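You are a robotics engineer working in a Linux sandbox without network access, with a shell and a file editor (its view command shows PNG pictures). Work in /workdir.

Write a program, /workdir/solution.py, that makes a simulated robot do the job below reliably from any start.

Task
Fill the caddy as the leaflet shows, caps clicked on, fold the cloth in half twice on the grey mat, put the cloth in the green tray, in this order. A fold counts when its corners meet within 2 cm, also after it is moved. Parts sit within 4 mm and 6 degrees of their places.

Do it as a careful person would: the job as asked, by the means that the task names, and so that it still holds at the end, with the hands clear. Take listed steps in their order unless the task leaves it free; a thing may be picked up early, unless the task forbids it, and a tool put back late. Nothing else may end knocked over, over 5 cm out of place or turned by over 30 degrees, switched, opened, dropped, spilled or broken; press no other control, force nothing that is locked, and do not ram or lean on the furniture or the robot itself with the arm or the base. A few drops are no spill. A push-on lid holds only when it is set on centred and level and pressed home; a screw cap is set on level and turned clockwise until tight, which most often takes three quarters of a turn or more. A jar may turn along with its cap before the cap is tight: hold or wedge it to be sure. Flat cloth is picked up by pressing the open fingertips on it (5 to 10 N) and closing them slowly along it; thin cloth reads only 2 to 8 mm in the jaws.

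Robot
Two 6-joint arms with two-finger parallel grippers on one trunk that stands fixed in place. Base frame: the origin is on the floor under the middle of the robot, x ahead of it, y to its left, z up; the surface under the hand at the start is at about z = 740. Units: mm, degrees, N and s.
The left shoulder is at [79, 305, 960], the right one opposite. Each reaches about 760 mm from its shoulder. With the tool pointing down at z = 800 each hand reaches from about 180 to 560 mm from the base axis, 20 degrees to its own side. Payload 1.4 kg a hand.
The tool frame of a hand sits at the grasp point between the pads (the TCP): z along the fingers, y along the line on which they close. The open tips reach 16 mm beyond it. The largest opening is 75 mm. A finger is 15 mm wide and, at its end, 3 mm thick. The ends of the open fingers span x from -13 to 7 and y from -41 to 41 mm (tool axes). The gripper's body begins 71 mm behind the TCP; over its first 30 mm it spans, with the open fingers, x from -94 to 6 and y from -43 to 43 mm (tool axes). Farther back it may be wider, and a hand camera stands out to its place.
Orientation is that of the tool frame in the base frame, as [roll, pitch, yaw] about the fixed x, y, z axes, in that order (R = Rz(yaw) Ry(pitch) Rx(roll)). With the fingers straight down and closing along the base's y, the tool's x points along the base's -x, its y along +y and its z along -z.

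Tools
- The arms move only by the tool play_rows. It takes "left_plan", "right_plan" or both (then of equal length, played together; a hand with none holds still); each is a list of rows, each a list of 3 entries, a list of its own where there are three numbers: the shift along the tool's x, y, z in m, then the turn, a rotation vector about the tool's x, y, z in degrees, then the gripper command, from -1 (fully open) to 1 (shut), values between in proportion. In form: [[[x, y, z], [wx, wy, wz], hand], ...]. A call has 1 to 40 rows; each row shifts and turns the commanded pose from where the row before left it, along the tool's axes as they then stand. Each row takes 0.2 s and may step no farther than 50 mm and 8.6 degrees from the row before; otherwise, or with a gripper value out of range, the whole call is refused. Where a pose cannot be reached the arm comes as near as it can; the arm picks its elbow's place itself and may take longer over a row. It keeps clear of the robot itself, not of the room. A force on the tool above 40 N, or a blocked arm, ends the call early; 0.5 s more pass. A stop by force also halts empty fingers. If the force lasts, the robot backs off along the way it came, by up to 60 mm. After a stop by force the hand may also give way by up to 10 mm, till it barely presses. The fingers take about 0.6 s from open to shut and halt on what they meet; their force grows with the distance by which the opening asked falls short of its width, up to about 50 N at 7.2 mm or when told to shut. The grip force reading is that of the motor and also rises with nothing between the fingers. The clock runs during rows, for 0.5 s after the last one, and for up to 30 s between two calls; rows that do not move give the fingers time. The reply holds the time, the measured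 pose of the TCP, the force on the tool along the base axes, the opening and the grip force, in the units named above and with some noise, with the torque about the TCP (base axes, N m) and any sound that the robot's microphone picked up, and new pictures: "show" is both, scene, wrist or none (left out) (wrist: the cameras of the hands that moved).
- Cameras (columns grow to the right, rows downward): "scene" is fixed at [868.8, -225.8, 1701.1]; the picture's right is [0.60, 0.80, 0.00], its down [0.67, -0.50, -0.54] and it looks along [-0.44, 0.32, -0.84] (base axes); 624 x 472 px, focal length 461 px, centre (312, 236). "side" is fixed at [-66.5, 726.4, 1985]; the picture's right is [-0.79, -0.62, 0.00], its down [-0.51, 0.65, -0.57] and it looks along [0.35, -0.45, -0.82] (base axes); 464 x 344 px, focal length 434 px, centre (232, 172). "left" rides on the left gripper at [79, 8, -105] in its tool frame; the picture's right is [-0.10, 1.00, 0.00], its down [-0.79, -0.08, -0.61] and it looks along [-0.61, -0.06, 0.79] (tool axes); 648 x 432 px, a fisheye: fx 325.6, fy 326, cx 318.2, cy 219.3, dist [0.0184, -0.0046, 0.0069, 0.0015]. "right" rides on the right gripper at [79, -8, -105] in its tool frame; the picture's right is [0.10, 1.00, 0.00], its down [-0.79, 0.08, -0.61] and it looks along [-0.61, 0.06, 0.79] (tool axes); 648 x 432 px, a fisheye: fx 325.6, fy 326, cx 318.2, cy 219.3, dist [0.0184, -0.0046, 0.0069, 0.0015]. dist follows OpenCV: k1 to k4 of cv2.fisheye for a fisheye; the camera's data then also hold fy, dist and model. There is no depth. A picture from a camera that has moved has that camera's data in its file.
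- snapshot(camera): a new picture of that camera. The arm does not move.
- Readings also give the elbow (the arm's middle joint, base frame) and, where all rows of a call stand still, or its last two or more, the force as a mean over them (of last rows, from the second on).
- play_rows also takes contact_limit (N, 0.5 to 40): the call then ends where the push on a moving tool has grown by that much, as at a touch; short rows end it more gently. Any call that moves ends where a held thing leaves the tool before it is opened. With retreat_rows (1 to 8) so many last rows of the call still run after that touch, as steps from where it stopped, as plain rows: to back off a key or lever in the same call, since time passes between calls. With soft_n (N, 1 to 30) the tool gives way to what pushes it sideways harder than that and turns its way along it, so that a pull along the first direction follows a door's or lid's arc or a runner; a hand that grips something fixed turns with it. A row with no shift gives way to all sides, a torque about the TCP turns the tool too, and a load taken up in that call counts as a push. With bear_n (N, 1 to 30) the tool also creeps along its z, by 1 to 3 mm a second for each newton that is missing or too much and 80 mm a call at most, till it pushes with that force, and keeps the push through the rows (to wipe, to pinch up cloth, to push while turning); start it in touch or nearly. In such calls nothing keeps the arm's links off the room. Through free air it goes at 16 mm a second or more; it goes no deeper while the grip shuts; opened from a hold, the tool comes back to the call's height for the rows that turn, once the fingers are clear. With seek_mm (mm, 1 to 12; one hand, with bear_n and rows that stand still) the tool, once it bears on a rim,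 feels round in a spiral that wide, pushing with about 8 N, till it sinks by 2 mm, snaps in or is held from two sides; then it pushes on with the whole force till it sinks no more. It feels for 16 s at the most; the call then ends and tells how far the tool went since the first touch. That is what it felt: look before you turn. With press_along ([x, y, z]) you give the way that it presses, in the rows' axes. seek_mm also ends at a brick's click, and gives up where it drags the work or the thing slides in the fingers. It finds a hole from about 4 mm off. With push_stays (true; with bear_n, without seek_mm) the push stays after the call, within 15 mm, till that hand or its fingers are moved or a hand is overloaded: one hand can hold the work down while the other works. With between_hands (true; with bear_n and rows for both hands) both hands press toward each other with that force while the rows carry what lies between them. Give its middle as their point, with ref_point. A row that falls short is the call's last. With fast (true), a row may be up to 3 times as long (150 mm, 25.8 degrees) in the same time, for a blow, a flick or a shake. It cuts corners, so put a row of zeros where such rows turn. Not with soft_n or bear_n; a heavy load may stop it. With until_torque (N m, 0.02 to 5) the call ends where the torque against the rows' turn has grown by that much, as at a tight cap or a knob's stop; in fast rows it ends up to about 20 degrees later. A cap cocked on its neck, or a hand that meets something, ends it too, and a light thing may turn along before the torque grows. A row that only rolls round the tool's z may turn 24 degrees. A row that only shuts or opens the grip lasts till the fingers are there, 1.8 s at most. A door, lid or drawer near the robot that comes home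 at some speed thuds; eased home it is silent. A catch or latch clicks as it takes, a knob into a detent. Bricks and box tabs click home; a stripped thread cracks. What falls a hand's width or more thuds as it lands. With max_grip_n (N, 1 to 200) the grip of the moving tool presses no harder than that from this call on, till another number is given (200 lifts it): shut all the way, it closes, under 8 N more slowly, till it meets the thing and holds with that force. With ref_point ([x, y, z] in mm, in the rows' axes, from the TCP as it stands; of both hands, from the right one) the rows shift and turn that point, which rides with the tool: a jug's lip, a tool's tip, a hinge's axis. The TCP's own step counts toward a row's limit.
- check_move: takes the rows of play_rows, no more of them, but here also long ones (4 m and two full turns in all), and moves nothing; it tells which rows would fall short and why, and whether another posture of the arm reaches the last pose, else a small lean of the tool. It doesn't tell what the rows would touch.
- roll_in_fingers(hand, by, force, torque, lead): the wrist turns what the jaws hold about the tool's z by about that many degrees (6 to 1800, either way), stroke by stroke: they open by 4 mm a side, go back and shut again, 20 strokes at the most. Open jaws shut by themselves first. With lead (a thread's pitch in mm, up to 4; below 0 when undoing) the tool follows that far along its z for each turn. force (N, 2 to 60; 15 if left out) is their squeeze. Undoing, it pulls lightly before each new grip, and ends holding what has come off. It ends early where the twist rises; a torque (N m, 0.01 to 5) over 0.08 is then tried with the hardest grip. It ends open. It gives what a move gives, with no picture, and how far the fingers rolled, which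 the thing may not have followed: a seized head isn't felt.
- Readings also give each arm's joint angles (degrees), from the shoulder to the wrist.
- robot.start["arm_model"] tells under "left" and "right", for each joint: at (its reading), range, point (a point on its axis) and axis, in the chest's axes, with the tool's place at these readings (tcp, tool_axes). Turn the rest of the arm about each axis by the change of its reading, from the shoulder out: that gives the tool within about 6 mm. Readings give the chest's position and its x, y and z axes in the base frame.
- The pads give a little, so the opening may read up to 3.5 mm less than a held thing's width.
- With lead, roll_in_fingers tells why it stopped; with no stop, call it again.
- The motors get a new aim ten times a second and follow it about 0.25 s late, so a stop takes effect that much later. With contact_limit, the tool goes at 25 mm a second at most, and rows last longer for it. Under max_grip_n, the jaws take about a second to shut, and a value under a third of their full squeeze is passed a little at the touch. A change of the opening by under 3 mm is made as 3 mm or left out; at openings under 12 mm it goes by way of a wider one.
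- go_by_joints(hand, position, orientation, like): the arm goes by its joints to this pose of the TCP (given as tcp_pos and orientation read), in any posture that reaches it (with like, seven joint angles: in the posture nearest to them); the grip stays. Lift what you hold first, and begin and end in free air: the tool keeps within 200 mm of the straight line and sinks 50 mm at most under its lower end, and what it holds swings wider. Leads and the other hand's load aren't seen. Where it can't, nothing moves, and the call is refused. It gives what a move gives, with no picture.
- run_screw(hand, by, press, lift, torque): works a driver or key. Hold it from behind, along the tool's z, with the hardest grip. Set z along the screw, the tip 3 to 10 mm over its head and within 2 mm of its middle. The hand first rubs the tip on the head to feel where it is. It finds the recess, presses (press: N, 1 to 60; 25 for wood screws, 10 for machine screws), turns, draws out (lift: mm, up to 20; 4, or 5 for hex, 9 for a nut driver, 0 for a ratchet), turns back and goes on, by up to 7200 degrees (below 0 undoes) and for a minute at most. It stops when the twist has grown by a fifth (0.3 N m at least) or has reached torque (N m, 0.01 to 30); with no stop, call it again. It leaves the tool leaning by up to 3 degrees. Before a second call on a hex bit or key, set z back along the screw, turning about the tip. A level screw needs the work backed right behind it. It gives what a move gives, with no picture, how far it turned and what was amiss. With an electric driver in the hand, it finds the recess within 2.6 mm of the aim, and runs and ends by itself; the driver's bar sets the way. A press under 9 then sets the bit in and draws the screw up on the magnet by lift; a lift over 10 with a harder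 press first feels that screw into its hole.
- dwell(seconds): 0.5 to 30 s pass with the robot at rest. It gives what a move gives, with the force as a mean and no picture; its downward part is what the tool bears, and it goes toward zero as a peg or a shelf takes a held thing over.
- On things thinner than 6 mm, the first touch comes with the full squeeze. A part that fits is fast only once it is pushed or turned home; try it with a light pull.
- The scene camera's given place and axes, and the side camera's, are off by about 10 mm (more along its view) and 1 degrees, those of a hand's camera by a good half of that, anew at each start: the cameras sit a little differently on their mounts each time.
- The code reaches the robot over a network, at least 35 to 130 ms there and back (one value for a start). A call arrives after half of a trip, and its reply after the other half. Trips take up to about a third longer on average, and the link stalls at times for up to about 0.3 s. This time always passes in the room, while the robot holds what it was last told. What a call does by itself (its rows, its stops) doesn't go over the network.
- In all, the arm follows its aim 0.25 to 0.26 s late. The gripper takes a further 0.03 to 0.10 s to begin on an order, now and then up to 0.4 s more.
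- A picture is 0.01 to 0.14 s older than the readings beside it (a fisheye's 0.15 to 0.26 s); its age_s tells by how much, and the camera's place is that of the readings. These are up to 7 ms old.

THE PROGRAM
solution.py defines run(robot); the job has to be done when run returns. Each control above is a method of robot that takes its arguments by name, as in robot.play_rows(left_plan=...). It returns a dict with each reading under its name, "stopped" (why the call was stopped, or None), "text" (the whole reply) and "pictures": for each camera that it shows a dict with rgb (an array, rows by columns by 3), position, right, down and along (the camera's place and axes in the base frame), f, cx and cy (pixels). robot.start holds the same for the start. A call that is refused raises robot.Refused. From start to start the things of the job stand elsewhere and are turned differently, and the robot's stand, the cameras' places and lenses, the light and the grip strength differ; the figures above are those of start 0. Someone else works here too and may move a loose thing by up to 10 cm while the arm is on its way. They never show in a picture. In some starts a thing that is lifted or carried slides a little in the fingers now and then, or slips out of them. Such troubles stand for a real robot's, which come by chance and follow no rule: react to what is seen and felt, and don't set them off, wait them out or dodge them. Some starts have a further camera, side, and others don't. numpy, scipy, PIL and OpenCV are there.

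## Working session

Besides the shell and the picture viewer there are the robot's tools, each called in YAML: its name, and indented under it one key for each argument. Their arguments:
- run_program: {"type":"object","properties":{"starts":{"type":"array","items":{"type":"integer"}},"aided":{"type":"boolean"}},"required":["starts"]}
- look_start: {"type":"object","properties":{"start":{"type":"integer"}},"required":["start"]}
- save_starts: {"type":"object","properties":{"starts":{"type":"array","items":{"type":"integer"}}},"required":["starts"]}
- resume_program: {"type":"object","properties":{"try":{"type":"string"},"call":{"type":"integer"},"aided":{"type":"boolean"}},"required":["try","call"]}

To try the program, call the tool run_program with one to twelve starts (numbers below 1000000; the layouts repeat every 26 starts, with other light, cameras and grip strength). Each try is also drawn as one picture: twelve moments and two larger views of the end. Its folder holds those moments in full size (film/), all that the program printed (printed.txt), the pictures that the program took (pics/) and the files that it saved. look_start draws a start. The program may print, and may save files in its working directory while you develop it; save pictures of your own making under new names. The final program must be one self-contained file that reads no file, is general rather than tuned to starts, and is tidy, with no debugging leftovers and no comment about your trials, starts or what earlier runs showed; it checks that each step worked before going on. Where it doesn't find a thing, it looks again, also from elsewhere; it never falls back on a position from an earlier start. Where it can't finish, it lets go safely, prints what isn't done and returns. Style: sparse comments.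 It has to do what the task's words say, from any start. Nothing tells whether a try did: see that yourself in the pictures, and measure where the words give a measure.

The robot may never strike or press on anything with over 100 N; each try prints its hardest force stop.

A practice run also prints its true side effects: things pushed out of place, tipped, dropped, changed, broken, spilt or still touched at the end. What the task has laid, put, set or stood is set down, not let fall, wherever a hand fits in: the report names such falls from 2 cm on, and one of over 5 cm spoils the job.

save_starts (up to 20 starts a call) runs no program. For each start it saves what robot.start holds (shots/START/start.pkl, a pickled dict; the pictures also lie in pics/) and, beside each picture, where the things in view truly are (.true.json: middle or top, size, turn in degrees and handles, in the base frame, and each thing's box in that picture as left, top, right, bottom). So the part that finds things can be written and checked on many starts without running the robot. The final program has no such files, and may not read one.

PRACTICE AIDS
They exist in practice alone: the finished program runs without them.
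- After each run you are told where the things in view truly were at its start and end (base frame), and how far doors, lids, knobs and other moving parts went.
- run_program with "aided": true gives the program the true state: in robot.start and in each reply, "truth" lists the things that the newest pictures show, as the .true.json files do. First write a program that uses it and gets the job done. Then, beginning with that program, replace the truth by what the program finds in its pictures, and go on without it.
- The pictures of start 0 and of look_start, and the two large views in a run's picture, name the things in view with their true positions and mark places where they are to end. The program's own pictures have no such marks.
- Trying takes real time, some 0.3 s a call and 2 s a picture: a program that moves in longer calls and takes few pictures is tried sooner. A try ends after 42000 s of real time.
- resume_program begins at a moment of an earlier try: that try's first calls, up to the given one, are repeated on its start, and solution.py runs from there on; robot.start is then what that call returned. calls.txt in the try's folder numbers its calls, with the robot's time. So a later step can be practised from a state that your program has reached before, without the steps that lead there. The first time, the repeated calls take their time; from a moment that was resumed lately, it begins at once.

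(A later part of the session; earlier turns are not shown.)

```bash
cd /workdir && python3 t180.py 197 198 199
```

```text
d 199.1000 L12 l8  z -1.1  1.4 slid  0.8 w 2.4 drag   2   3     r   6, -6,  9 F2  E 
c 198.1000 L12 l9  z -1.1  1.9 slid  2.1 w 3.8 drag   0   4     r   4, -5, 15 F2  E 
c 197.1041 L1  r12 z -0.7  2.9 slid  8.7 w 3.4 drag   0   4     r   9,-10, 21 F2  E 
3 low-drag F2 [99, 99, 99]
```

```bash
cd /workdir && cat > tmp/e.py <<'E'
from ed import *
f='src/l_pinch.py'
sub(f,"K('lead', 1)","K('lead', 4)")
sub(f,"2: 2.6,","2: 2.4,")
sub(f,'''        The hand's lean keeps the outer finger on the ground, also up the mat's edge."""''','''        The hand's lean keeps the outer finger on the ground, also up the mat's edge.
        On two layers the soft arm starts ahead of the fingers, lest the inner one drag the top layer outward."""''')
f='src/m_cloth.py'
block(f,"        hinge = target + (inset @ ahead","        self.unroll({arm: (hinge, out)}, 2)",'''        hinge = (inset @ ahead + K('hx', -2)) * ahead - (inset @ across - K('hy', 0)) * across
        hinge -= out * (self.excess + np.interp(slant(self.holding(arm, target + hinge + 10 * UP, out)), [5, 15, 45], K('hu', [6, 12, 26])))
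        log('   inset %.0f %.0f excess %.0f' % (inset @ ahead, inset @ across, self.excess))  # dev
        peel = lambda vias: [self.holding(arm, target + hinge + on * across - back * ahead + up * UP, rot(2, -yaw) @ across) for on, back, up, yaw in vias]
        self.carry({arm: peel(PEEL[:4])}, 12)
        view = self.look(arm)
        seen = cloth_corner([view], target, ahead, across, MAT + 3, 25)
        self.tell('target', seen, view); log('   shifted', None if seen is None else (seen - target)[:2].round(), 'truly', (self.corners()[[2, 1]] - target)[:, :2].round().ravel())  # dev
        target = target if seen is None else seen
        self.carry({arm: peel(PEEL[4:])}, 12)
''')
sub(f,"self.unroll({arm: (hinge, out)}, 2)","self.unroll({arm: (target + hinge, out)}, 2)")
E
PYTHONPATH=. python3 tmp/e.py; ./var.sh none "[dict(n='L')]" dbg cdbg cgo
```

```text
(no output)
```

run_program:
  starts: [1015,1041,1067,1000,1006,1008,1034,1060,1086,1002,1046,1001]
  aided: true

```text
start 1015: the program ran to its end; ended at 579 s after 270 calls; force stops 0; side effects: none; picture: runs/200_start1015/film.png
truly, at the start (base frame, mm): marker caddy middle [689.0, 77.0, 763.0], turned -174.0 degrees; black marker middle [473.0, 147.0, 755.0], turned -90.0 degrees; blue marker middle [473.0, 235.0, 755.0], turned -90.0 degrees; red marker middle [473.0, 105.0, 755.0], turned -90.0 degrees; green marker middle [473.0, 191.0, 755.0], turned -90.0 degrees; board eraser middle [657.0, 225.0, 755.0], turned -103.0 degrees; board spray bottle middle [375.0, -120.0, 798.0], turned -109.0 degrees; black marker cap middle [454.0, 25.0, 750.0], turned 161.0 degrees; blue marker cap middle [392.0, -14.0, 750.0], turned -91.0 degrees; red marker cap middle [631.0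, -65.0, 752.0], turned -139.0 degrees; green marker cap middle [362.0, 231.0, 750.0], turned 118.0 degrees; cloth middle [613.0, -254.0, 744.0], its own corners [[433.0, -133.0, 743.0], [491.0, -433.0, 743.0], [792.0, -370.0, 741.0], [738.0, -86.0, 743.0]], 99% lying open; grey mat top [584.0, -255.0, 742.0], turned -90.0 degrees; tray top [654.0, -588.0, 744.0], turned -84.0 degrees
truly, at the end (base frame, mm): marker caddy middle [689.0, 77.0, 763.0], turned -174.0 degrees; black marker middle [473.0, 147.0, 755.0], turned -90.0 degrees; blue marker middle [473.0, 235.0, 755.0], turned -90.0 degrees; red marker middle [473.0, 105.0, 755.0], turned -90.0 degrees; green marker middle [473.0, 191.0, 755.0], turned -90.0 degrees; board eraser middle [657.0, 225.0, 755.0], turned -103.0 degrees; board spray bottle middle [627.0, 92.0, 804.0], turned -121.0 degrees; black marker cap middle [454.0, 25.0, 750.0], turned 161.0 degrees; blue marker cap middle [392.0, -14.0, 750.0], turned -91.0 degrees; red marker cap middle [634.0, -64.0, 752.0], turned 21.0 degrees; green marker cap middle [362.0, 231.0, 750.0], turned 118.0 degrees; cloth middle [647.0, -600.0, 749.0], its own corners [[703.0, -686.0, 745.0], [714.0, -664.0, 747.0], [712.0, -676.0, 748.0], [700.0, -665.0, 769.0]], 27% lying open; grey mat top [584.0, -255.0, 742.0], turned -90.0 degrees; tray top [637.0, -591.0, 744.0], turned -94.0 degrees
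calls 270 real 697

start 1041: the program ran to its end; ended at 550 s after 247 calls; force stops 0; side effects: none; picture: runs/200_start1041/film.png
truly, at the start (base frame, mm): marker caddy middle [689.0, 77.0, 763.0], turned -174.0 degrees; black marker middle [473.0, 147.0, 755.0], turned -90.0 degrees; blue marker middle [473.0, 235.0, 755.0], turned -90.0 degrees; red marker middle [473.0, 105.0, 755.0], turned -90.0 degrees; green marker middle [473.0, 191.0, 755.0], turned -90.0 degrees; board eraser middle [657.0, 225.0, 755.0], turned -103.0 degrees; board spray bottle middle [375.0, -120.0, 798.0], turned -109.0 degrees; black marker cap middle [454.0, 25.0, 750.0], turned 161.0 degrees; blue marker cap middle [392.0, -14.0, 750.0], turned -91.0 degrees; red marker cap middle [631.0, -65.0, 752.0], turned -139.0 degrees; green marker cap middle [362.0, 231.0, 750.0], turned 118.0 degrees; cloth middle [613.0, -254.0, 744.0], its own corners [[433.0, -133.0, 743.0], [491.0, -433.0, 743.0], [792.0, -370.0, 741.0], [738.0, -86.0, 743.0]], 99% lying open; grey mat top [584.0, -255.0, 742.0], turned -90.0 degrees; tray top [654.0, -588.0, 744.0], turned -84.0 degrees
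truly, at the end (base frame, mm): marker caddy middle [689.0, 77.0, 763.0], turned -174.0 degrees; black marker middle [473.0, 147.0, 755.0], turned -90.0 degrees; blue marker middle [473.0, 235.0, 755.0], turned -90.0 degrees; red marker middle [473.0, 105.0, 755.0], turned -90.0 degrees; green marker middle [473.0, 191.0, 755.0], turned -90.0 degrees; board eraser middle [657.0, 225.0, 755.0], turned -103.0 degrees; board spray bottle middle [627.0, 91.0, 804.0], turned -117.0 degrees; black marker cap middle [454.0, 25.0, 750.0], turned 161.0 degrees; blue marker cap middle [392.0, -14.0, 750.0], turned -91.0 degrees; red marker cap middle [631.0, -65.0, 752.0], turned -139.0 degrees; green marker cap middle [362.0, 231.0, 750.0], turned 118.0 degrees; cloth middle [642.0, -604.0, 754.0], its own corners [[710.0, -687.0, 755.0], [704.0, -681.0, 746.0], [706.0, -676.0, 745.0], [705.0, -656.0, 774.0]], 21% lying open; grey mat top [584.0, -255.0, 742.0], turned -90.0 degrees; tray top [637.0, -591.0, 744.0], turned -92.0 degrees
calls 247 real 712

start 1067: the program ran to its end; ended at 586 s after 277 calls; force stops 0; side effects: none; picture: runs/200_start1067/film.png
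truly, at the start (base frame, mm): marker caddy middle [689.0, 77.0, 763.0], turned -174.0 degrees; black marker middle [473.0, 147.0, 755.0], turned -90.0 degrees; blue marker middle [473.0, 235.0, 755.0], turned -90.0 degrees; red marker middle [473.0, 105.0, 755.0], turned -90.0 degrees; green marker middle [473.0, 191.0, 755.0], turned -90.0 degrees; board eraser middle [657.0, 225.0, 755.0], turned -103.0 degrees; board spray bottle middle [375.0, -120.0, 798.0], turned -109.0 degrees; black marker cap middle [454.0, 25.0, 750.0], turned 161.0 degrees; blue marker cap middle [392.0, -14.0, 750.0], turned -91.0 degrees; red marker cap middle [631.0, -65.0, 752.0], turned -139.0 degrees; green marker cap middle [362.0, 231.0, 750.0], turned 118.0 degrees; cloth middle [613.0, -254.0, 744.0], its own corners [[433.0, -133.0, 743.0], [491.0, -433.0, 743.0], [792.0, -370.0, 741.0], [738.0, -86.0, 743.0]], 99% lying open; grey mat top [584.0, -255.0, 742.0], turned -90.0 degrees; tray top [654.0, -588.0, 744.0], turned -84.0 degrees
truly, at the end (base frame, mm): marker caddy middle [689.0, 77.0, 763.0], turned -174.0 degrees; black marker middle [473.0, 147.0, 755.0], turned -90.0 degrees; blue marker middle [473.0, 235.0, 755.0], turned -90.0 degrees; red marker middle [473.0, 105.0, 755.0], turned -90.0 degrees; green marker middle [473.0, 191.0, 755.0], turned -90.0 degrees; board eraser middle [657.0, 225.0, 755.0], turned -103.0 degrees; board spray bottle middle [627.0, 90.0, 804.0], turned -119.0 degrees; black marker cap middle [454.0, 25.0, 750.0], turned 161.0 degrees; blue marker cap middle [392.0, -14.0, 750.0], turned -91.0 degrees; red marker cap middle [639.0, -63.0, 752.0], turned 17.0 degrees; green marker cap middle [362.0, 231.0, 750.0], turned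 118.0 degrees; cloth middle [648.0, -595.0, 748.0], its own corners [[707.0, -675.0, 752.0], [710.0, -679.0, 752.0], [711.0, -678.0, 746.0], [709.0, -671.0, 759.0]], 26% lying open; grey mat top [584.0, -255.0, 742.0], turned -90.0 degrees; tray top [638.0, -587.0, 744.0], turned -92.0 degrees
calls 277 real 738

start 1000: the program ran to its end; ended at 443 s after 209 calls; force stops 0; side effects: wb tray is still touched; wb cloth is still touched; picture: runs/200_start1000/film.png
truly, at the start (base frame, mm): marker caddy middle [571.0, 362.0, 763.0], turned -6.0 degrees; black marker middle [423.0, 497.0, 755.0], turned -90.0 degrees; blue marker middle [423.0, 585.0, 755.0], turned -90.0 degrees; red marker middle [423.0, 455.0, 755.0], turned -90.0 degrees; green marker middle [423.0, 541.0, 755.0], turned -90.0 degrees; board eraser middle [563.0, 501.0, 755.0], turned -7.0 degrees; board spray bottle middle [325.0, 233.0, 798.0], turned 72.0 degrees; black marker cap middle [327.0, 352.0, 750.0], turned 163.0 degrees; blue marker cap middle [429.0, 307.0, 750.0], turned -158.0 degrees; red marker cap middle [325.0, 452.0, 750.0], turned -124.0 degrees; green marker cap middle [723.0, 469.0, 750.0], turned -174.0 degrees; cloth middle [534.0, 95.0, 744.0], its own corners [[363.0, 227.0, 743.0], [400.0, -76.0, 743.0], [705.0, -32.0, 743.0], [670.0, 253.0, 743.0]], 99% lying open; grey mat top [534.0, 95.0, 742.0], turned -90.0 degrees; tray top [695.0, -223.0, 744.0], turned -107.0 degrees
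truly, at the end (base frame, mm): marker caddy middle [571.0, 362.0, 763.0], turned -6.0 degrees; black marker middle [423.0, 497.0, 755.0], turned -90.0 degrees; blue marker middle [423.0, 585.0, 755.0], turned -90.0 degrees; red marker middle [423.0, 455.0, 755.0], turned -90.0 degrees; green marker middle [423.0, 541.0, 755.0], turned -90.0 degrees; board eraser middle [563.0, 501.0, 755.0], turned -7.0 degrees; board spray bottle middle [628.0, 336.0, 804.0], turned 23.0 degrees; black marker cap middle [327.0, 352.0, 750.0], turned 163.0 degrees; blue marker cap middle [429.0, 307.0, 750.0], turned -158.0 degrees; red marker cap middle [325.0, 452.0, 750.0], turned -124.0 degrees; green marker cap middle [723.0, 469.0, 750.0], turned -174.0 degrees; cloth middle [674.0, -240.0, 748.0], its own corners [[722.0, -330.0, 753.0], [721.0, -331.0, 752.0], [726.0, -327.0, 745.0], [724.0, -327.0, 754.0]], 27% lying open; grey mat top [534.0, 95.0, 742.0], turned -90.0 degrees; tray top [670.0, -226.0, 744.0], turned -107.0 degrees; green tray middle [670.0, -226.0, 755.0], turned -107.0 degrees; blue charging module middle [609.0, -390.0, 762.0], turned -87.0 degrees
calls 209 real 594

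start 1006: the program ran to its end; ended at 656 s after 296 calls; force stops 0; side effects: none; picture: runs/200_start1006/film.png
truly, at the start (base frame, mm): marker caddy middle [691.0, 256.0, 763.0], turned 2.0 degrees; black marker middle [473.0, 397.0, 755.0], turned -90.0 degrees; blue marker middle [473.0, 485.0, 755.0], turned -90.0 degrees; red marker middle [473.0, 355.0, 755.0], turned -90.0 degrees; green marker middle [473.0, 441.0, 755.0], turned -90.0 degrees; board eraser middle [718.0, 420.0, 755.0], turned 51.0 degrees; board spray bottle middle [516.0, 222.0, 798.0], turned 91.0 degrees; black marker cap middle [392.0, 222.0, 750.0], turned -145.0 degrees; blue marker cap middle [440.0, 222.0, 750.0], turned -79.0 degrees; red marker cap middle [358.0, 466.0, 750.0], turned -42.0 degrees; green marker cap middle [533.0, 302.0, 750.0], turned -52.0 degrees; cloth middle [584.0, -5.0, 744.0], its own corners [[413.0, 127.0, 743.0], [450.0, -176.0, 743.0], [755.0, -132.0, 743.0], [720.0, 153.0, 743.0]], 99% lying open; grey mat top [584.0, -5.0, 742.0], turned -90.0 degrees; tray top [759.0, -339.0, 744.0], turned -96.0 degrees
truly, at the end (base frame, mm): marker caddy middle [691.0, 256.0, 763.0], turned 2.0 degrees; black marker middle [473.0, 397.0, 755.0], turned -90.0 degrees; blue marker middle [473.0, 485.0, 755.0], turned -90.0 degrees; red marker middle [473.0, 355.0, 755.0], turned -90.0 degrees; green marker middle [473.0, 441.0, 755.0], turned -90.0 degrees; board eraser middle [718.0, 420.0, 755.0], turned 51.0 degrees; board spray bottle middle [752.0, 237.0, 804.0], turned 113.0 degrees; black marker cap middle [392.0, 222.0, 750.0], turned -145.0 degrees; blue marker cap middle [440.0, 222.0, 750.0], turned -79.0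 degrees; red marker cap middle [358.0, 466.0, 750.0], turned -42.0 degrees; green marker cap middle [533.0, 302.0, 750.0], turned -52.0 degrees; cloth middle [742.0, -348.0, 753.0], its own corners [[781.0, -438.0, 754.0], [813.0, -380.0, 747.0], [809.0, -419.0, 746.0], [811.0, -381.0, 763.0]], 26% lying open; grey mat top [584.0, -5.0, 742.0], turned -90.0 degrees; tray top [738.0, -335.0, 744.0], turned -96.0 degrees
calls 296 real 849

start 1008: the program ran to its end; ended at 647 s after 326 calls; force stops 0; side effects: none; picture: runs/200_start1008/film.png
truly, at the start (base frame, mm): marker caddy middle [478.0, 255.0, 763.0], turned -85.0 degrees; black marker middle [323.0, 347.0, 755.0], turned -90.0 degrees; blue marker middle [323.0, 435.0, 755.0], turned -90.0 degrees; red marker middle [323.0, 305.0, 755.0], turned -90.0 degrees; green marker middle [323.0, 391.0, 755.0], turned -90.0 degrees; board eraser middle [468.0, 405.0, 755.0], turned 8.0 degrees; board spray bottle middle [364.0, 215.0, 798.0], turned -176.0 degrees; black marker cap middle [289.0, 151.0, 750.0], turned 169.0 degrees; blue marker cap middle [383.0, 150.0, 750.0], turned 16.0 degrees; red marker cap middle [564.0, 329.0, 750.0], turned -90.0 degrees; green marker cap middle [579.0, 263.0, 750.0], turned -129.0 degrees; cloth middle [396.0, -65.0, 744.0], its own corners [[214.0, 51.0, 741.0], [278.0, -247.0, 743.0], [578.0, -176.0, 743.0], [517.0, 106.0, 743.0]], 99% lying open; grey mat top [434.0, -55.0, 742.0], turned -90.0 degrees; tray top [592.0, -380.0, 744.0], turned -102.0 degrees
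truly, at the end (base frame, mm): marker caddy middle [478.0, 255.0, 763.0], turned -85.0 degrees; black marker middle [323.0, 347.0, 755.0], turned -90.0 degrees; blue marker middle [323.0, 435.0, 755.0], turned -90.0 degrees; red marker middle [323.0, 305.0, 755.0], turned -90.0 degrees; green marker middle [323.0, 391.0, 755.0], turned -90.0 degrees; board eraser middle [468.0, 405.0, 755.0], turned 8.0 degrees; board spray bottle middle [464.0, 192.0, 804.0], turned -178.0 degrees; black marker cap middle [289.0, 151.0, 750.0], turned 169.0 degrees; blue marker cap middle [383.0, 150.0, 750.0], turned 16.0 degrees; red marker cap middle [564.0, 329.0, 750.0], turned -90.0 degrees; green marker cap middle [579.0, 263.0, 750.0], turned -129.0 degrees; cloth middle [597.0, -391.0, 750.0], its own corners [[658.0, -472.0, 749.0], [655.0, -469.0, 747.0], [659.0, -472.0, 745.0], [659.0, -472.0, 750.0]], 26% lying open; grey mat top [434.0, -55.0, 742.0], turned -90.0 degrees; tray top [592.0, -380.0, 744.0], turned -102.0 degrees
calls 326 real 782

start 1034: the program ran to its end; ended at 648 s after 314 calls; force stops 0; side effects: none; picture: runs/200_start1034/film.png
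truly, at the start (base frame, mm): marker caddy middle [478.0, 255.0, 763.0], turned -85.0 degrees; black marker middle [323.0, 347.0, 755.0], turned -90.0 degrees; blue marker middle [323.0, 435.0, 755.0], turned -90.0 degrees; red marker middle [323.0, 305.0, 755.0], turned -90.0 degrees; green marker middle [323.0, 391.0, 755.0], turned -90.0 degrees; board eraser middle [468.0, 405.0, 755.0], turned 8.0 degrees; board spray bottle middle [364.0, 215.0, 798.0], turned -176.0 degrees; black marker cap middle [289.0, 151.0, 750.0], turned 169.0 degrees; blue marker cap middle [383.0, 150.0, 750.0], turned 16.0 degrees; red marker cap middle [564.0, 329.0, 750.0], turned -90.0 degrees; green marker cap middle [579.0, 263.0, 750.0], turned -129.0 degrees; cloth middle [396.0, -65.0, 744.0], its own corners [[214.0, 51.0, 741.0], [278.0, -247.0, 743.0], [578.0, -176.0, 743.0], [517.0, 106.0, 743.0]], 99% lying open; grey mat top [434.0, -55.0, 742.0], turned -90.0 degrees; tray top [592.0, -380.0, 744.0], turned -102.0 degrees
truly, at the end (base frame, mm): marker caddy middle [478.0, 255.0, 763.0], turned -85.0 degrees; black marker middle [323.0, 347.0, 755.0], turned -90.0 degrees; blue marker middle [323.0, 435.0, 755.0], turned -90.0 degrees; red marker middle [323.0, 305.0, 755.0], turned -90.0 degrees; green marker middle [323.0, 391.0, 755.0], turned -90.0 degrees; board eraser middle [468.0, 405.0, 755.0], turned 8.0 degrees; board spray bottle middle [462.0, 194.0, 804.0], turned 175.0 degrees; black marker cap middle [289.0, 151.0, 750.0], turned 169.0 degrees; blue marker cap middle [383.0, 150.0, 750.0], turned 16.0 degrees; red marker cap middle [564.0, 329.0, 750.0], turned -90.0 degrees; green marker cap middle [579.0, 263.0, 750.0], turned -129.0 degrees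; cloth middle [600.0, -392.0, 748.0], its own corners [[656.0, -475.0, 748.0], [657.0, -477.0, 746.0], [655.0, -474.0, 745.0], [657.0, -475.0, 751.0]], 26% lying open; grey mat top [434.0, -55.0, 742.0], turned -90.0 degrees; tray top [592.0, -380.0, 744.0], turned -102.0 degrees
calls 314 real 743

start 1060: the program ran to its end; ended at 466 s after 237 calls; force stops 0; side effects: none; picture: runs/200_start1060/film.png
truly, at the start (base frame, mm): marker caddy middle [478.0, 255.0, 763.0], turned -85.0 degrees; black marker middle [323.0, 347.0, 755.0], turned -90.0 degrees; blue marker middle [323.0, 435.0, 755.0], turned -90.0 degrees; red marker middle [323.0, 305.0, 755.0], turned -90.0 degrees; green marker middle [323.0, 391.0, 755.0], turned -90.0 degrees; board eraser middle [468.0, 405.0, 755.0], turned 8.0 degrees; board spray bottle middle [364.0, 215.0, 798.0], turned -176.0 degrees; black marker cap middle [289.0, 151.0, 750.0], turned 169.0 degrees; blue marker cap middle [383.0, 150.0, 750.0], turned 16.0 degrees; red marker cap middle [564.0, 329.0, 750.0], turned -90.0 degrees; green marker cap middle [579.0, 263.0, 750.0], turned -129.0 degrees; cloth middle [396.0, -65.0, 744.0], its own corners [[214.0, 51.0, 741.0], [278.0, -247.0, 743.0], [578.0, -176.0, 743.0], [517.0, 106.0, 743.0]], 99% lying open; grey mat top [434.0, -55.0, 742.0], turned -90.0 degrees; tray top [592.0, -380.0, 744.0], turned -102.0 degrees
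truly, at the end (base frame, mm): marker caddy middle [478.0, 255.0, 763.0], turned -85.0 degrees; black marker middle [323.0, 347.0, 755.0], turned -90.0 degrees; blue marker middle [323.0, 435.0, 755.0], turned -90.0 degrees; red marker middle [323.0, 305.0, 755.0], turned -90.0 degrees; green marker middle [323.0, 391.0, 755.0], turned -90.0 degrees; board eraser middle [468.0, 405.0, 755.0], turned 8.0 degrees; board spray bottle middle [462.0, 194.0, 804.0], turned 171.0 degrees; black marker cap middle [289.0, 151.0, 750.0], turned 169.0 degrees; blue marker cap middle [383.0, 150.0, 750.0], turned 16.0 degrees; red marker cap middle [564.0, 329.0, 750.0], turned -90.0 degrees; green marker cap middle [579.0, 263.0, 750.0], turned -129.0 degrees; cloth middle [603.0, -392.0, 750.0], its own corners [[660.0, -486.0, 746.0], [654.0, -465.0, 747.0], [657.0, -463.0, 745.0], [664.0, -457.0, 762.0]], 27% lying open; grey mat top [434.0, -55.0, 742.0], turned -90.0 degrees; tray top [592.0, -380.0, 744.0], turned -102.0 degrees
calls 237 real 621

start 1086: the program ran to its end; ended at 442 s after 226 calls; force stops 0; side effects: none; picture: runs/200_start1086/film.png
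truly, at the start (base frame, mm): marker caddy middle [478.0, 255.0, 763.0], turned -85.0 degrees; black marker middle [323.0, 347.0, 755.0], turned -90.0 degrees; blue marker middle [323.0, 435.0, 755.0], turned -90.0 degrees; red marker middle [323.0, 305.0, 755.0], turned -90.0 degrees; green marker middle [323.0, 391.0, 755.0], turned -90.0 degrees; board eraser middle [468.0, 405.0, 755.0], turned 8.0 degrees; board spray bottle middle [364.0, 215.0, 798.0], turned -176.0 degrees; black marker cap middle [289.0, 151.0, 750.0], turned 169.0 degrees; blue marker cap middle [383.0, 150.0, 750.0], turned 16.0 degrees; red marker cap middle [564.0, 329.0, 750.0], turned -90.0 degrees; green marker cap middle [579.0, 263.0, 750.0], turned -129.0 degrees; cloth middle [396.0, -65.0, 744.0], its own corners [[214.0, 51.0, 741.0], [278.0, -247.0, 743.0], [578.0, -176.0, 743.0], [517.0, 106.0, 743.0]], 99% lying open; grey mat top [434.0, -55.0, 742.0], turned -90.0 degrees; tray top [592.0, -380.0, 744.0], turned -102.0 degrees
truly, at the end (base frame, mm): marker caddy middle [457.0, 277.0, 763.0], turned -83.0 degrees; black marker middle [323.0, 347.0, 755.0], turned -90.0 degrees; blue marker middle [323.0, 435.0, 755.0], turned -90.0 degrees; red marker middle [323.0, 305.0, 755.0], turned -90.0 degrees; green marker middle [323.0, 391.0, 755.0], turned -90.0 degrees; board eraser middle [468.0, 405.0, 755.0], turned 8.0 degrees; board spray bottle middle [444.0, 213.0, 804.0], turned -172.0 degrees; black marker cap middle [289.0, 151.0, 750.0], turned 169.0 degrees; blue marker cap middle [383.0, 150.0, 750.0], turned 16.0 degrees; red marker cap middle [564.0, 329.0, 750.0], turned -90.0 degrees; green marker cap middle [579.0, 263.0, 750.0], turned -129.0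 degrees; cloth middle [597.0, -388.0, 752.0], its own corners [[656.0, -469.0, 757.0], [654.0, -469.0, 755.0], [651.0, -469.0, 751.0], [657.0, -469.0, 759.0]], 25% lying open; grey mat top [434.0, -55.0, 742.0], turned -90.0 degrees; tray top [592.0, -380.0, 744.0], turned -102.0 degrees
calls 226 real 531

start 1002: the program ran to its end; ended at 592 s after 272 calls; force stops 0; side effects: none; picture: runs/200_start1002/film.png
truly, at the start (base frame, mm): marker caddy middle [522.0, 297.0, 763.0], turned -86.0 degrees; black marker middle [373.0, 347.0, 755.0], turned -90.0 degrees; blue marker middle [373.0, 435.0, 755.0], turned -90.0 degrees; red marker middle [373.0, 305.0, 755.0], turned -90.0 degrees; green marker middle [373.0, 391.0, 755.0], turned -90.0 degrees; board eraser middle [652.0, 215.0, 755.0], turned -85.0 degrees; board spray bottle middle [535.0, 440.0, 798.0], turned 80.0 degrees; black marker cap middle [367.0, 246.0, 750.0], turned -37.0 degrees; blue marker cap middle [290.0, 194.0, 750.0], turned 41.0 degrees; red marker cap middle [377.0, 160.0, 750.0], turned 153.0 degrees; green marker cap middle [428.0, 218.0, 750.0], turned -153.0 degrees; cloth middle [520.0, -78.0, 744.0], its own corners [[362.0, 70.0, 743.0], [370.0, -235.0, 743.0], [678.0, -221.0, 743.0], [671.0, 67.0, 743.0]], 99% lying open; grey mat top [484.0, -55.0, 742.0], turned -90.0 degrees; tray top [715.0, -398.0, 744.0], turned -92.0 degrees
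truly, at the end (base frame, mm): marker caddy middle [522.0, 297.0, 763.0], turned -86.0 degrees; black marker middle [373.0, 347.0, 755.0], turned -90.0 degrees; blue marker middle [373.0, 435.0, 755.0], turned -90.0 degrees; red marker middle [373.0, 305.0, 755.0], turned -90.0 degrees; green marker middle [373.0, 391.0, 755.0], turned -90.0 degrees; board eraser middle [652.0, 215.0, 755.0], turned -85.0 degrees; board spray bottle middle [535.0, 440.0, 798.0], turned 80.0 degrees; black marker cap middle [367.0, 246.0, 750.0], turned -37.0 degrees; blue marker cap middle [290.0, 194.0, 750.0], turned 41.0 degrees; red marker cap middle [377.0, 160.0, 750.0], turned 153.0 degrees; green marker cap middle [428.0, 218.0, 750.0], turned -153.0 degrees; cloth middle [694.0, -408.0, 749.0], its own corners [[735.0, -477.0, 755.0], [765.0, -478.0, 755.0], [767.0, -478.0, 746.0], [764.0, -464.0, 762.0]], 24% lying open; grey mat top [484.0, -55.0, 742.0], turned -90.0 degrees; tray top [690.0, -395.0, 744.0], turned -93.0 degrees
calls 272 real 698

start 1046: the program ran to its end; ended at 481 s after 239 calls; force stops 0; side effects: none; picture: runs/200_start1046/film.png
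truly, at the start (base frame, mm): marker caddy middle [545.0, 317.0, 763.0], turned 88.0 degrees; black marker middle [323.0, 397.0, 755.0], turned -90.0 degrees; blue marker middle [323.0, 485.0, 755.0], turned -90.0 degrees; red marker middle [323.0, 355.0, 755.0], turned -90.0 degrees; green marker middle [323.0, 441.0, 755.0], turned -90.0 degrees; board eraser middle [494.0, 482.0, 755.0], turned 7.0 degrees; board spray bottle middle [415.0, 212.0, 798.0], turned 90.0 degrees; black marker cap middle [208.0, 421.0, 750.0], turned -66.0 degrees; blue marker cap middle [341.0, 232.0, 750.0], turned -174.0 degrees; red marker cap middle [415.0, 297.0, 750.0], turned -3.0 degrees; green marker cap middle [333.0, 305.0, 750.0], turned -129.0 degrees; cloth middle [410.0, 6.0, 744.0], its own corners [[239.0, 139.0, 743.0], [276.0, -165.0, 743.0], [581.0, -122.0, 743.0], [546.0, 165.0, 743.0]], 99% lying open; grey mat top [434.0, -5.0, 742.0], turned -90.0 degrees; tray top [505.0, -336.0, 744.0], turned -95.0 degrees
truly, at the end (base frame, mm): marker caddy middle [545.0, 317.0, 763.0], turned 88.0 degrees; black marker middle [323.0, 397.0, 755.0], turned -90.0 degrees; blue marker middle [323.0, 485.0, 755.0], turned -90.0 degrees; red marker middle [323.0, 355.0, 755.0], turned -90.0 degrees; green marker middle [323.0, 441.0, 755.0], turned -90.0 degrees; board eraser middle [494.0, 482.0, 755.0], turned 7.0 degrees; board spray bottle middle [568.0, 379.0, 804.0], turned 74.0 degrees; black marker cap middle [208.0, 421.0, 750.0], turned -66.0 degrees; blue marker cap middle [341.0, 232.0, 750.0], turned -174.0 degrees; red marker cap middle [415.0, 297.0, 750.0], turned -3.0 degrees; green marker cap middle [333.0, 305.0, 750.0], turned -129.0 degrees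; cloth middle [509.0, -351.0, 751.0], its own corners [[572.0, -427.0, 754.0], [574.0, -428.0, 753.0], [572.0, -428.0, 745.0], [574.0, -424.0, 754.0]], 25% lying open; grey mat top [434.0, -5.0, 742.0], turned -90.0 degrees; tray top [506.0, -336.0, 744.0], turned -95.0 degrees
calls 239 real 592

start 1001: the program ran to its end; ended at 525 s after 252 calls; force stops 0; side effects: none; picture: runs/200_start1001/film.png
truly, at the start (base frame, mm): marker caddy middle [539.0, 350.0, 763.0], turned -90.0 degrees; black marker middle [373.0, 447.0, 755.0], turned -90.0 degrees; blue marker middle [373.0, 535.0, 755.0], turned -90.0 degrees; red marker middle [373.0, 405.0, 755.0], turned -90.0 degrees; green marker middle [373.0, 491.0, 755.0], turned -90.0 degrees; board eraser middle [590.0, 506.0, 755.0], turned 178.0 degrees; board spray bottle middle [324.0, 269.0, 798.0], turned -22.0 degrees; black marker cap middle [297.0, 352.0, 750.0], turned -135.0 degrees; blue marker cap middle [408.0, 255.0, 750.0], turned 131.0 degrees; red marker cap middle [680.0, 458.0, 750.0], turned -103.0 degrees; green marker cap middle [641.0, 355.0, 750.0], turned -53.0 degrees; cloth middle [471.0, 13.0, 744.0], its own corners [[302.0, 149.0, 743.0], [333.0, -155.0, 743.0], [639.0, -118.0, 743.0], [610.0, 169.0, 743.0]], 99% lying open; grey mat top [484.0, 45.0, 742.0], turned -90.0 degrees; tray top [588.0, -255.0, 744.0], turned -91.0 degrees
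truly, at the end (base frame, mm): marker caddy middle [539.0, 350.0, 763.0], turned -90.0 degrees; black marker middle [373.0, 447.0, 755.0], turned -90.0 degrees; blue marker middle [373.0, 535.0, 755.0], turned -90.0 degrees; red marker middle [373.0, 405.0, 755.0], turned -90.0 degrees; green marker middle [373.0, 491.0, 755.0], turned -90.0 degrees; board eraser middle [590.0, 506.0, 755.0], turned 178.0 degrees; board spray bottle middle [518.0, 290.0, 804.0], turned -7.0 degrees; black marker cap middle [297.0, 352.0, 750.0], turned -135.0 degrees; blue marker cap middle [408.0, 255.0, 750.0], turned 131.0 degrees; red marker cap middle [680.0, 458.0, 750.0], turned -103.0 degrees; green marker cap middle [641.0, 355.0, 750.0], turned -53.0 degrees; cloth middle [595.0, -277.0, 748.0], its own corners [[667.0, -349.0, 747.0], [665.0, -351.0, 747.0], [663.0, -348.0, 745.0], [667.0, -348.0, 751.0]], 27% lying open; grey mat top [484.0, 45.0, 742.0], turned -90.0 degrees; tray top [585.0, -260.0, 744.0], turned -92.0 degrees
calls 252 real 625
```

```bash
cd /workdir && python3 t180.py 200; python3 t162.py 200
```

```text
L 200.1000 L12 l9  z -0.5  2.6 slid  0.8 w 2.2 drag   0   0   1 r   1, -1,  1 F2 7 E 5
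L 200.1001 L13 l9  z -0.2  2.8 slid -0.3 w 3.1 drag   0   0  -1 r   3, -4,  2 F2 6 E 4
L 200.1008 L20 l10 z -0.5  2.3 slid  3.7 w 3.2 drag   0   0   1 r   2, -2, -7 F2 11 E 5
L 200.1034 L20 l9  z -0.4  2.4 slid  1.6 w 3.1 drag   0   0   1 r   1, -3, -1 F2 4 E 4
L 200.1086 L20 l9  z  0.0  2.9 slid  0.3 w 2.2 drag   0   0   1 r  -2,  1,  0 F2 4 E 6
L 200.1067 L1  r9  z -0.2  2.4 slid  8.4 w 3.4 drag   0   1   8 r   0, -1, 15 F2 12 E 8
L 200.1046 L6  l9  z  0.1  3.1 slid -0.7 w 3.1 drag   1   1   4 r  -1, -1,  0 F2 5 E 4
L 200.1002 L14 r29 z -0.5  2.7 slid  6.1 w 3.0 drag   2   2   4 r  12, -6, 12 F2 25 E 32
L 200.1041 L1  r18 z -1.1  2.2 slid  2.6 w 3.4 drag   4   4   4 r  14,-14, 14 F2 19 E 31
L 200.1015 L1  r18 z -0.7  2.5 slid  2.7 w 3.2 drag   1   7   8 r  14,-13, 12 F2 23 E 25
L 200.1060 L20 l9  z -0.9  1.9 slid  3.0 w 2.6 drag   7   7   8 r   5, -8, 15 F2 24 E 29
L 200.1006 L18 l11 z -0.7  2.1 slid  2.2 w 4.0 drag  16  26  34 r  -2,  1,  3 F2 69 E 66
12 low-drag F2 [4, 4, 5, 6, 7, 11, 12, 19, 25]
VL 200.1034 L20 l1 t21 F1  -8, -7| -8,  5 r  1, -3, -1 dc1   1,  0 up -11, -4, 6| -6, -1, 6|-13, -3, 7 F2  -4, -1, 5| -1,  0, 4|  0,  1, 7  7/ 4 E  6/ 4
VL 200.1086 L20 l1 t24 F1 -13, -9| -7,  3 r -2,  1,  0 dc1   1,  0 up  -3, -3, 5| -1, -3, 4| -8, -3, 6 F2  -1, -1, 4| -1, -2, 2|  0,  1, 5  5/ 4 E 10/ 6
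VL 200.1046 L6  l1 t15 F1  -9, -7| -8,  2 r -1, -1,  0 dc1   1,  5 up -16, -4, 4| -7, -1,10|-21, -2, 9 F2  -5, -2, 5| -1, -1, 4| -3,  1, 9 10/ 5 E 10/ 4
VL 200.1001 L13 l1 t15 F1  -4,-12| -6,  1 r  3, -4,  2 dc1   0, -1 up -14,  1, 3| -4, -4,10|-15, -4, 4 F2  -1,  1, 6|  0, -4, 6|  1,  0, 8  8/ 6 E  7/ 4
VL 200.1000 L12 l1 t15 F1  -7, -9|-10,  2 r  1, -1,  1 dc1   5, -3 up  -6,  0, 6|  0, -4, 6|-15, -2, 8 F2   0,  1, 5|  0, -4, 4| -2,  2, 7  8/ 7 E 10/ 5
VL 200.1008 L20 l1 t18 F1 -10, -8|-13,  3 r  2, -2, -7 dc1   1,  1 up -10, -3, 6| -8, -7, 6|-19, -2, 8 F2  -2, -1, 4| -6, -8, 3|  0,  1, 7 12/11 E  6/ 5
VL 200.1067 L1  r1 t6  F1  -3, -9|-11,  3 r  0, -1, 15 dc1   4,  7 up -22,-12, 3|-10,  1,10|-25, -6,13 F2 -10, -7, 6| -7,  3, 8| -6,  4,13 15/12 E 15/ 8
VL 200.1041 L1  r1 t6  F1   1, -6| -4,  3 r 14,-14, 14 dc1   1,  4 up   1,-14, 0| -7,  3, 2|-25, -3,17 F2   8, -8, 0| -6,  4, 2| -8,  1,16 25/19 E 38/31
VL 200.1015 L1  r1 t6  F1   2, -7| -9,  0 r 14,-13, 12 dc1   3,  9 up  -4,-11, 0|-11,  3, 2|-33, -5,19 F2   3, -8, 0| -8,  2, 2|-19, -2,17 28/23 E 32/25
VL 200.1060 L20 l1 t18 F1  -9, -6| -8,  4 r  5, -8, 15 dc1   5,  6 up   5,  1, 3| -5,  5, 3|-20,  8,16 F2  12,  8, 0| -5,  5, 2|-11, 15,15 28/24 E 33/29
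VL 200.1002 L14 r1 t6  F1  -4, -6|-10,  2 r 12, -6, 12 dc1   1,  4 up  -5,-15,17|-11, -3,10|-22, -1,30 F2  -4,-25,20| -7, -3,10| -8, -6,26 32/25 E 33/32
VL 200.1006 L18 l1 t28 F1  -3, -4| -7,  7 r -2,  1,  3 dc1   6, 42 up  -3,-13,13|-35, 35,10|-37, -1,21 F2  11,-18,15|-30, 36, 2|-20, 13,21 70/69 E 67/66
```

```bash
cd /workdir && python3 t178.py 200; tail -n 6 runs/200_start1000/out.txt | sed 's/  */ /g' | cut -c1-170; python3 t179.py 200_start1006 200_start1060 | cut -c1-130
```

```text
L1  200.1015 site -30  -8   4 UU....  40, -8,-4 |   8, 12,-2 | pick r18 slid  2.7 r14,-13,12 skew -31
L1  200.1041 site -30  -8   3 UU....  40, -8,-3 |   6,  4,-3 | pick r18 slid  2.6 r14,-14,14 skew -29
L1  200.1067 site -30  -8   3 UU....  40, -8,-3 | -12, -5,-3 | pick r9  slid  8.4 r0,-1,15 skew -21
L6  200.1046 site  15   7   0 ......  39,-14,-1 |  -7,  1,-3 | pick l9  slid -0.7 r-1,-1,0 skew -11
L12 200.1000 site -15   7   2 .U....  44,-12,-2 |  -8,  0,-3 | pick l9  slid  0.8 r1,-1,1 skew -7
L13 200.1001 site   0   7   0 ......  45,-10, 0 |  -4,  5, 0 | pick l9  slid -0.3 r3,-4,2 skew -6
L14 200.1002 site   0  -8  10 ......  42, -5,-1 |  -4,  0,-2 | pick r29 slid  6.1 r12,-6,12 skew -6
L18 200.1006 site -30  22   0 ......  26,  1, 0 |  -3,  5, 0 | pick l11 slid  2.2 r-2,1,3 skew -8
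L20 200.1008 site  15  22   0 ......  40,-16,-3 |  -8,  2,-4 | pick l10 slid  3.7 r2,-2,-7 skew 4
L20 200.1034 site  15  22   0 ......  38,-15,-2 |  -4,  1,-3 | pick l9  slid  1.6 r1,-3,-1 skew 4
L20 200.1060 site  15  22   0 ......  37,-18,-3 |  -6, -1,-5 | pick l9  slid  3.0 r5,-8,15 skew 4
L20 200.1086 site  15  -8   3 ......  33,-17,-6 |  -4, -2,-9 | pick l9  slid  0.3 r-2,1,0 skew 8
 drape skew -7 tilt 39
down 194 c3 177,-388, 10| 0, 0, 3| -1, 1, 1| -1, 2, 5| SPREAD 5 xy 2 top 22 74.9 2.9 
freed 196 c3 181,-390, 12| 3, -0, 9| 2, -1, 5| 5, 1, 9| SPREAD 10 xy 5 top 20 74.9 27.8 
aslant 202 c3 181,-390, 12| 3, -0, 9| 2, -1, 5| 5, 1, 9| SPREAD 10 xy 5 top 20 74.9 74.9 
 height 12 lag 4 -4 [ 1. 6. 10. 10.]
STUCK a straight move is out of reach shift_tray glide
== 200_start1006 left
117 1 tip [15.  5. 43.] F [ 1. -0. -0.] w 41.8 c3 [0. 0. 0.] c0 [5. 1. 3.] dc1 [0. 0.] dc2 [0. 0.]
118 2 tip [16. -1. 12.] F [-3.  7. -1.] w 41.8 c3 [0. 0. 0.] c0 [5. 1. 3.] dc1 [0. 0.] dc2 [0. 0.]
119 1 tip [16. -1. 12.] F [ 1. -3.  0.] w 41.8 c3 [0. 0. 0.] c0 [5. 1. 3.] dc1 [0. 0.] dc2 [0. 0.]
120 1 tip [15.  2. 11.] F [ 3. -6.  0.] w 41.8 c3 [0. 0. 0.] c0 [5. 1. 3.] dc1 [0. 0.] dc2 [0. 0.]
121 1 tip [13.  6. 13.] F [ 3. -6. -1.] w 41.8 c3 [0. 0. 0.] c0 [5. 1. 3.] dc1 [0. 0.] dc2 [0. 0.]
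122 1 tip [14.  2. 12.] F [ 1. -2.  0.] w 41.8 c3 [0. 0. 0.] c0 [5. 1. 3.] dc1 [0. 0.] dc2 [0. 0.]
123 1 tip [14.  4.  3.] F [-5.  9. -1.] w 41.8 c3 [0. 0. 0.] c0 [ 6. -0.  2.] dc1 [0. 0.] dc2 [0. 0.]
124 3 tip [17.  4.  2.] F [-6.  9.  3.] w 41.8 c3 [0. 0. 0.] c0 [ 6. -0.  2.] dc1 [0. 0.] dc2 [0. 0.]
125 13 tip [38.  4.  3.] F [-2.  3.  4.] w 4.0 c3 [34.  1.  0.] c0 [35. -1.  2.] dc1 [-16.  -5.] dc2 [0. 0.]
126 3 tip [37.  5.  5.] F [ 5. -7.  2.] w 3.6 c3 [35.  2.  2.] c0 [36.  0.  4.] dc1 [-16.  -5.] dc2 [0. 0.]
127 6 tip [54.  0. 61.] F [-1.  3. -2.] w 3.4 c3 [54. -2. 58.] c0 [55. -4. 61.] dc1 [-26. -11.] dc2 [0. 0.]
128 1 tip [55.  0. 61.] F [ 0.  0. -1.] w 3.4 c3 [55. -2. 58.] c0 [56. -4. 61.] dc1 [-26. -12.] dc2 [0. 0.]
== 200_start1060 left
127 1 tip [13. -4. 47.] F [-1. -1. -0.] w 41.1 c3 [0. 0. 0.] c0 [11. -1. 11.] dc1 [0. 0.] dc2 [0. 0.]
128 2 tip [11. -8. 16.] F [ 0. -1.  2.] w 41.1 c3 [0. 0. 0.] c0 [11. -1. 11.] dc1 [0. 0.] dc2 [0. 0.]
129 1 tip [11. -7. 15.] F [ 2. -4. -0.] w 41.1 c3 [0. 0. 0.] c0 [11. -1. 11.] dc1 [0. 0.] dc2 [0. 0.]
130 1 tip [11. -6.  6.] F [-1.  2.  0.] w 41.1 c3 [0. 0. 0.] c0 [10.  1.  9.] dc1 [0. 0.] dc2 [0. 0.]
131 3 tip [14. -6.  5.] F [ 3. -8.  5.] w 41.1 c3 [0. 0. 0.] c0 [11.  0.  9.] dc1 [0. 0.] dc2 [0. 0.]
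132 13 tip [36. -6.  7.] F [-1. -2.  5.] w 2.6 c3 [36. -2.  2.] c0 [35.  9. 18.] dc1 [-7. -3.] dc2 [0. 0.]
133 3 tip [35. -6.  9.] F [ 1. -3.  1.] w 2.6 c3 [36. -2.  3.] c0 [35.  8. 19.] dc1 [-7. -3.] dc2 [0. 0.]
134 6 tip [51. -4. 63.] F [-0.  1. -1.] w 2.6 c3 [57. -0. 61.] c0 [58.  9. 76.] dc1 [-7. -4.] dc2 [-1. -1.]
135 1 tip [51. -4. 62.] F [-1.  0. -1.] w 2.6 c3 [57. -0. 61.] c0 [58.  9. 76.] dc1 [-7. -4.] dc2 [-1. -1.]
```

```bash
cd /workdir && cat > tmp/e.py <<'E'
from ed import *
f='src/l_pinch.py'
block(f,"        lead = K('lead', 4)","        changes = arm.joints(tools)",'''        widths, tool = np.r_[np.linspace(arm.opening, 13, int(arm.opening / 5)), 0, 0, 0], arm.tool()
        pin, (lead, give) = self.tip(arm) + way * arm.opening / 2, K('lead', (5, .8)) if layers > 1 else (0, 0)
        drops = [self.ground(pin) + THICK[layers] - give - self.ground(pin - (width - 6 * (width < widths[0])) * way) for width in widths]
        leans = np.degrees(drops / np.maximum(widths, 16) - drops[0] / widths[0]).clip(max=90 * (layers > 1 or drops[0] > THICK[1] + 1))
        tools = Pose(pin - np.outer(np.maximum(widths / 2 - lead, 0), way), turn(np.outer(leans, np.cross(way, UP))) @ tool.R) * Pose(-TIP)
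''')
sub(f,"[arm.grip] * lead + [jaw(width) for width in widths[1:-lead]])","[arm.grip] + [jaw(width) for width in widths[1:-1]])")
sub(f,"2: 2.4,","2: 2.6,")
f='src/m_cloth.py'
sub(f,"            self.glide(arm, arm.tool() * Pose(-40 * UP))\n","            self.withdraw(arm, -40 * arm.tool().R[:, 2])\n")
block(f,"        self.spread(goal, (50, 235, 0))\n","        edge = self.far_corners(corners, 40)",'''        self.spread(goal, (50, 235, 0))
        edge, held = self.far_corners(corners, 70), goal
        for _ in range(2):
            pull = goal.R @ -np.clip((goal.inv() * edge).p, [5, -30, 0], [70, 30, 0])
            held, corners = held.shifted(pull), {arm: corner + pull for arm, corner in corners.items()}
            self.spread(held, (50, 235, 0), (105, 165, 0))
            edge = self.far_corners(corners, 70)
            if (goal.inv() * edge).p[0] < 9:
                break
        self.spread(edge, (135, 130, 10), (65, 62, 32))
''')
E
PYTHONPATH=. python3 tmp/e.py; grep checkpoint runs/200_start1006/out.txt | head -1; ./var.sh '[12][09][01]_start' "[dict(n='e',lead=(0,1.2),stop=1),dict(n='f',lead=(5,.8),stop=1)]" dbg cdbg cgo
```

```text
checkpoint 114 fold-once
```

resume_program:
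  try: "191_start1000"
  call: 105
  aided: true

```text
start 1000: the program ran to its end; ended at 244 s after 12 calls; force stops 0; side effects: wb cloth is still touched; picture: runs/201_start1000/film.png
truly, at the start (base frame, mm): marker caddy middle [571.0, 362.0, 763.0], turned -6.0 degrees; black marker middle [423.0, 497.0, 755.0], turned -90.0 degrees; blue marker middle [423.0, 585.0, 755.0], turned -90.0 degrees; red marker middle [423.0, 455.0, 755.0], turned -90.0 degrees; green marker middle [423.0, 541.0, 755.0], turned -90.0 degrees; board eraser middle [563.0, 501.0, 755.0], turned -7.0 degrees; board spray bottle middle [325.0, 233.0, 798.0], turned 72.0 degrees; black marker cap middle [327.0, 352.0, 750.0], turned 163.0 degrees; blue marker cap middle [429.0, 307.0, 750.0], turned -158.0 degrees; red marker cap middle [325.0, 452.0, 750.0], turned -124.0 degrees; green marker cap middle [723.0, 469.0, 750.0], turned -174.0 degrees; cloth middle [534.0, 95.0, 744.0], its own corners [[363.0, 227.0, 743.0], [400.0, -76.0, 743.0], [705.0, -32.0, 743.0], [670.0, 253.0, 743.0]], 99% lying open; grey mat top [534.0, 95.0, 742.0], turned -90.0 degrees; tray top [695.0, -223.0, 744.0], turned -107.0 degrees
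truly, at the end (base frame, mm): marker caddy middle [571.0, 362.0, 763.0], turned -6.0 degrees; black marker middle [423.0, 497.0, 755.0], turned -90.0 degrees; blue marker middle [423.0, 585.0, 755.0], turned -90.0 degrees; red marker middle [423.0, 455.0, 755.0], turned -90.0 degrees; green marker middle [423.0, 541.0, 755.0], turned -90.0 degrees; board eraser middle [563.0, 501.0, 755.0], turned -7.0 degrees; board spray bottle middle [628.0, 335.0, 804.0], turned 19.0 degrees; black marker cap middle [327.0, 352.0, 750.0], turned 163.0 degrees; blue marker cap middle [429.0, 307.0, 750.0], turned -158.0 degrees; red marker cap middle [325.0, 452.0, 750.0], turned -124.0 degrees; green marker cap middle [723.0, 469.0, 750.0], turned -174.0 degrees; cloth middle [449.0, 105.0, 751.0], its own corners [[483.0, 218.0, 819.0], [534.0, -26.0, 754.0], [535.0, -44.0, 743.0], [476.0, 225.0, 812.0]], 48% lying open; grey mat top [534.0, 95.0, 742.0], turned -90.0 degrees; tray top [695.0, -223.0, 744.0], turned -107.0 degrees; leaflet middle [883.0, 323.0, 873.0], turned -96.0 degrees
calls 117 real 49
```

resume_program:
  try: "191_start1000"
  call: 105
  aided: true

```text
start 1000: the program ran to its end; ended at 239 s after 12 calls; force stops 0; side effects: wb cloth is still touched; picture: runs/202_start1000/film.png
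truly, at the start (base frame, mm): marker caddy middle [571.0, 362.0, 763.0], turned -6.0 degrees; black marker middle [423.0, 497.0, 755.0], turned -90.0 degrees; blue marker middle [423.0, 585.0, 755.0], turned -90.0 degrees; red marker middle [423.0, 455.0, 755.0], turned -90.0 degrees; green marker middle [423.0, 541.0, 755.0], turned -90.0 degrees; board eraser middle [563.0, 501.0, 755.0], turned -7.0 degrees; board spray bottle middle [325.0, 233.0, 798.0], turned 72.0 degrees; black marker cap middle [327.0, 352.0, 750.0], turned 163.0 degrees; blue marker cap middle [429.0, 307.0, 750.0], turned -158.0 degrees; red marker cap middle [325.0, 452.0, 750.0], turned -124.0 degrees; green marker cap middle [723.0, 469.0, 750.0], turned -174.0 degrees; cloth middle [534.0, 95.0, 744.0], its own corners [[363.0, 227.0, 743.0], [400.0, -76.0, 743.0], [705.0, -32.0, 743.0], [670.0, 253.0, 743.0]], 99% lying open; grey mat top [534.0, 95.0, 742.0], turned -90.0 degrees; tray top [695.0, -223.0, 744.0], turned -107.0 degrees
truly, at the end (base frame, mm): marker caddy middle [571.0, 362.0, 763.0], turned -6.0 degrees; black marker middle [423.0, 497.0, 755.0], turned -90.0 degrees; blue marker middle [423.0, 585.0, 755.0], turned -90.0 degrees; red marker middle [423.0, 455.0, 755.0], turned -90.0 degrees; green marker middle [423.0, 541.0, 755.0], turned -90.0 degrees; board eraser middle [563.0, 501.0, 755.0], turned -7.0 degrees; board spray bottle middle [628.0, 335.0, 804.0], turned 19.0 degrees; black marker cap middle [327.0, 352.0, 750.0], turned 163.0 degrees; blue marker cap middle [429.0, 307.0, 750.0], turned -158.0 degrees; red marker cap middle [325.0, 452.0, 750.0], turned -124.0 degrees; green marker cap middle [723.0, 469.0, 750.0], turned -174.0 degrees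; cloth middle [448.0, 105.0, 753.0], its own corners [[481.0, 214.0, 820.0], [537.0, -19.0, 754.0], [535.0, -44.0, 743.0], [473.0, 222.0, 802.0]], 48% lying open; grey mat top [534.0, 95.0, 742.0], turned -90.0 degrees; tray top [695.0, -223.0, 744.0], turned -107.0 degrees; leaflet middle [883.0, 323.0, 873.0], turned -96.0 degrees
calls 117 real 31
```

resume_program:
  try: "200_start1006"
  call: 114
  aided: true

```text
start 1006: the program ran to its end; ended at 287 s after 13 calls; force stops 0; side effects: wb cloth is still touched; picture: runs/203_start1006/film.png
truly, at the start (base frame, mm): marker caddy middle [691.0, 256.0, 763.0], turned 2.0 degrees; black marker middle [473.0, 397.0, 755.0], turned -90.0 degrees; blue marker middle [473.0, 485.0, 755.0], turned -90.0 degrees; red marker middle [473.0, 355.0, 755.0], turned -90.0 degrees; green marker middle [473.0, 441.0, 755.0], turned -90.0 degrees; board eraser middle [718.0, 420.0, 755.0], turned 51.0 degrees; board spray bottle middle [516.0, 222.0, 798.0], turned 91.0 degrees; black marker cap middle [392.0, 222.0, 750.0], turned -145.0 degrees; blue marker cap middle [440.0, 222.0, 750.0], turned -79.0 degrees; red marker cap middle [358.0, 466.0, 750.0], turned -42.0 degrees; green marker cap middle [533.0, 302.0, 750.0], turned -52.0 degrees; cloth middle [584.0, -5.0, 744.0], its own corners [[413.0, 127.0, 743.0], [450.0, -176.0, 743.0], [755.0, -132.0, 743.0], [720.0, 153.0, 743.0]], 99% lying open; grey mat top [584.0, -5.0, 742.0], turned -90.0 degrees; tray top [759.0, -339.0, 744.0], turned -96.0 degrees
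truly, at the end (base frame, mm): marker caddy middle [691.0, 256.0, 763.0], turned 2.0 degrees; black marker middle [473.0, 397.0, 755.0], turned -90.0 degrees; blue marker middle [473.0, 485.0, 755.0], turned -90.0 degrees; red marker middle [473.0, 355.0, 755.0], turned -90.0 degrees; green marker middle [473.0, 441.0, 755.0], turned -90.0 degrees; board eraser middle [718.0, 420.0, 755.0], turned 51.0 degrees; board spray bottle middle [752.0, 237.0, 804.0], turned 113.0 degrees; black marker cap middle [392.0, 222.0, 750.0], turned -145.0 degrees; blue marker cap middle [440.0, 222.0, 750.0], turned -79.0 degrees; red marker cap middle [358.0, 466.0, 750.0], turned -42.0 degrees; green marker cap middle [533.0, 302.0, 750.0], turned -52.0 degrees; cloth middle [475.0, 20.0, 751.0], its own corners [[506.0, 144.0, 804.0], [548.0, -121.0, 753.0], [552.0, -131.0, 743.0], [509.0, 141.0, 806.0]], 48% lying open; grey mat top [584.0, -5.0, 742.0], turned -90.0 degrees; tray top [759.0, -339.0, 744.0], turned -96.0 degrees; leaflet middle [947.0, 209.0, 873.0], turned -84.0 degrees
calls 127 real 53
```

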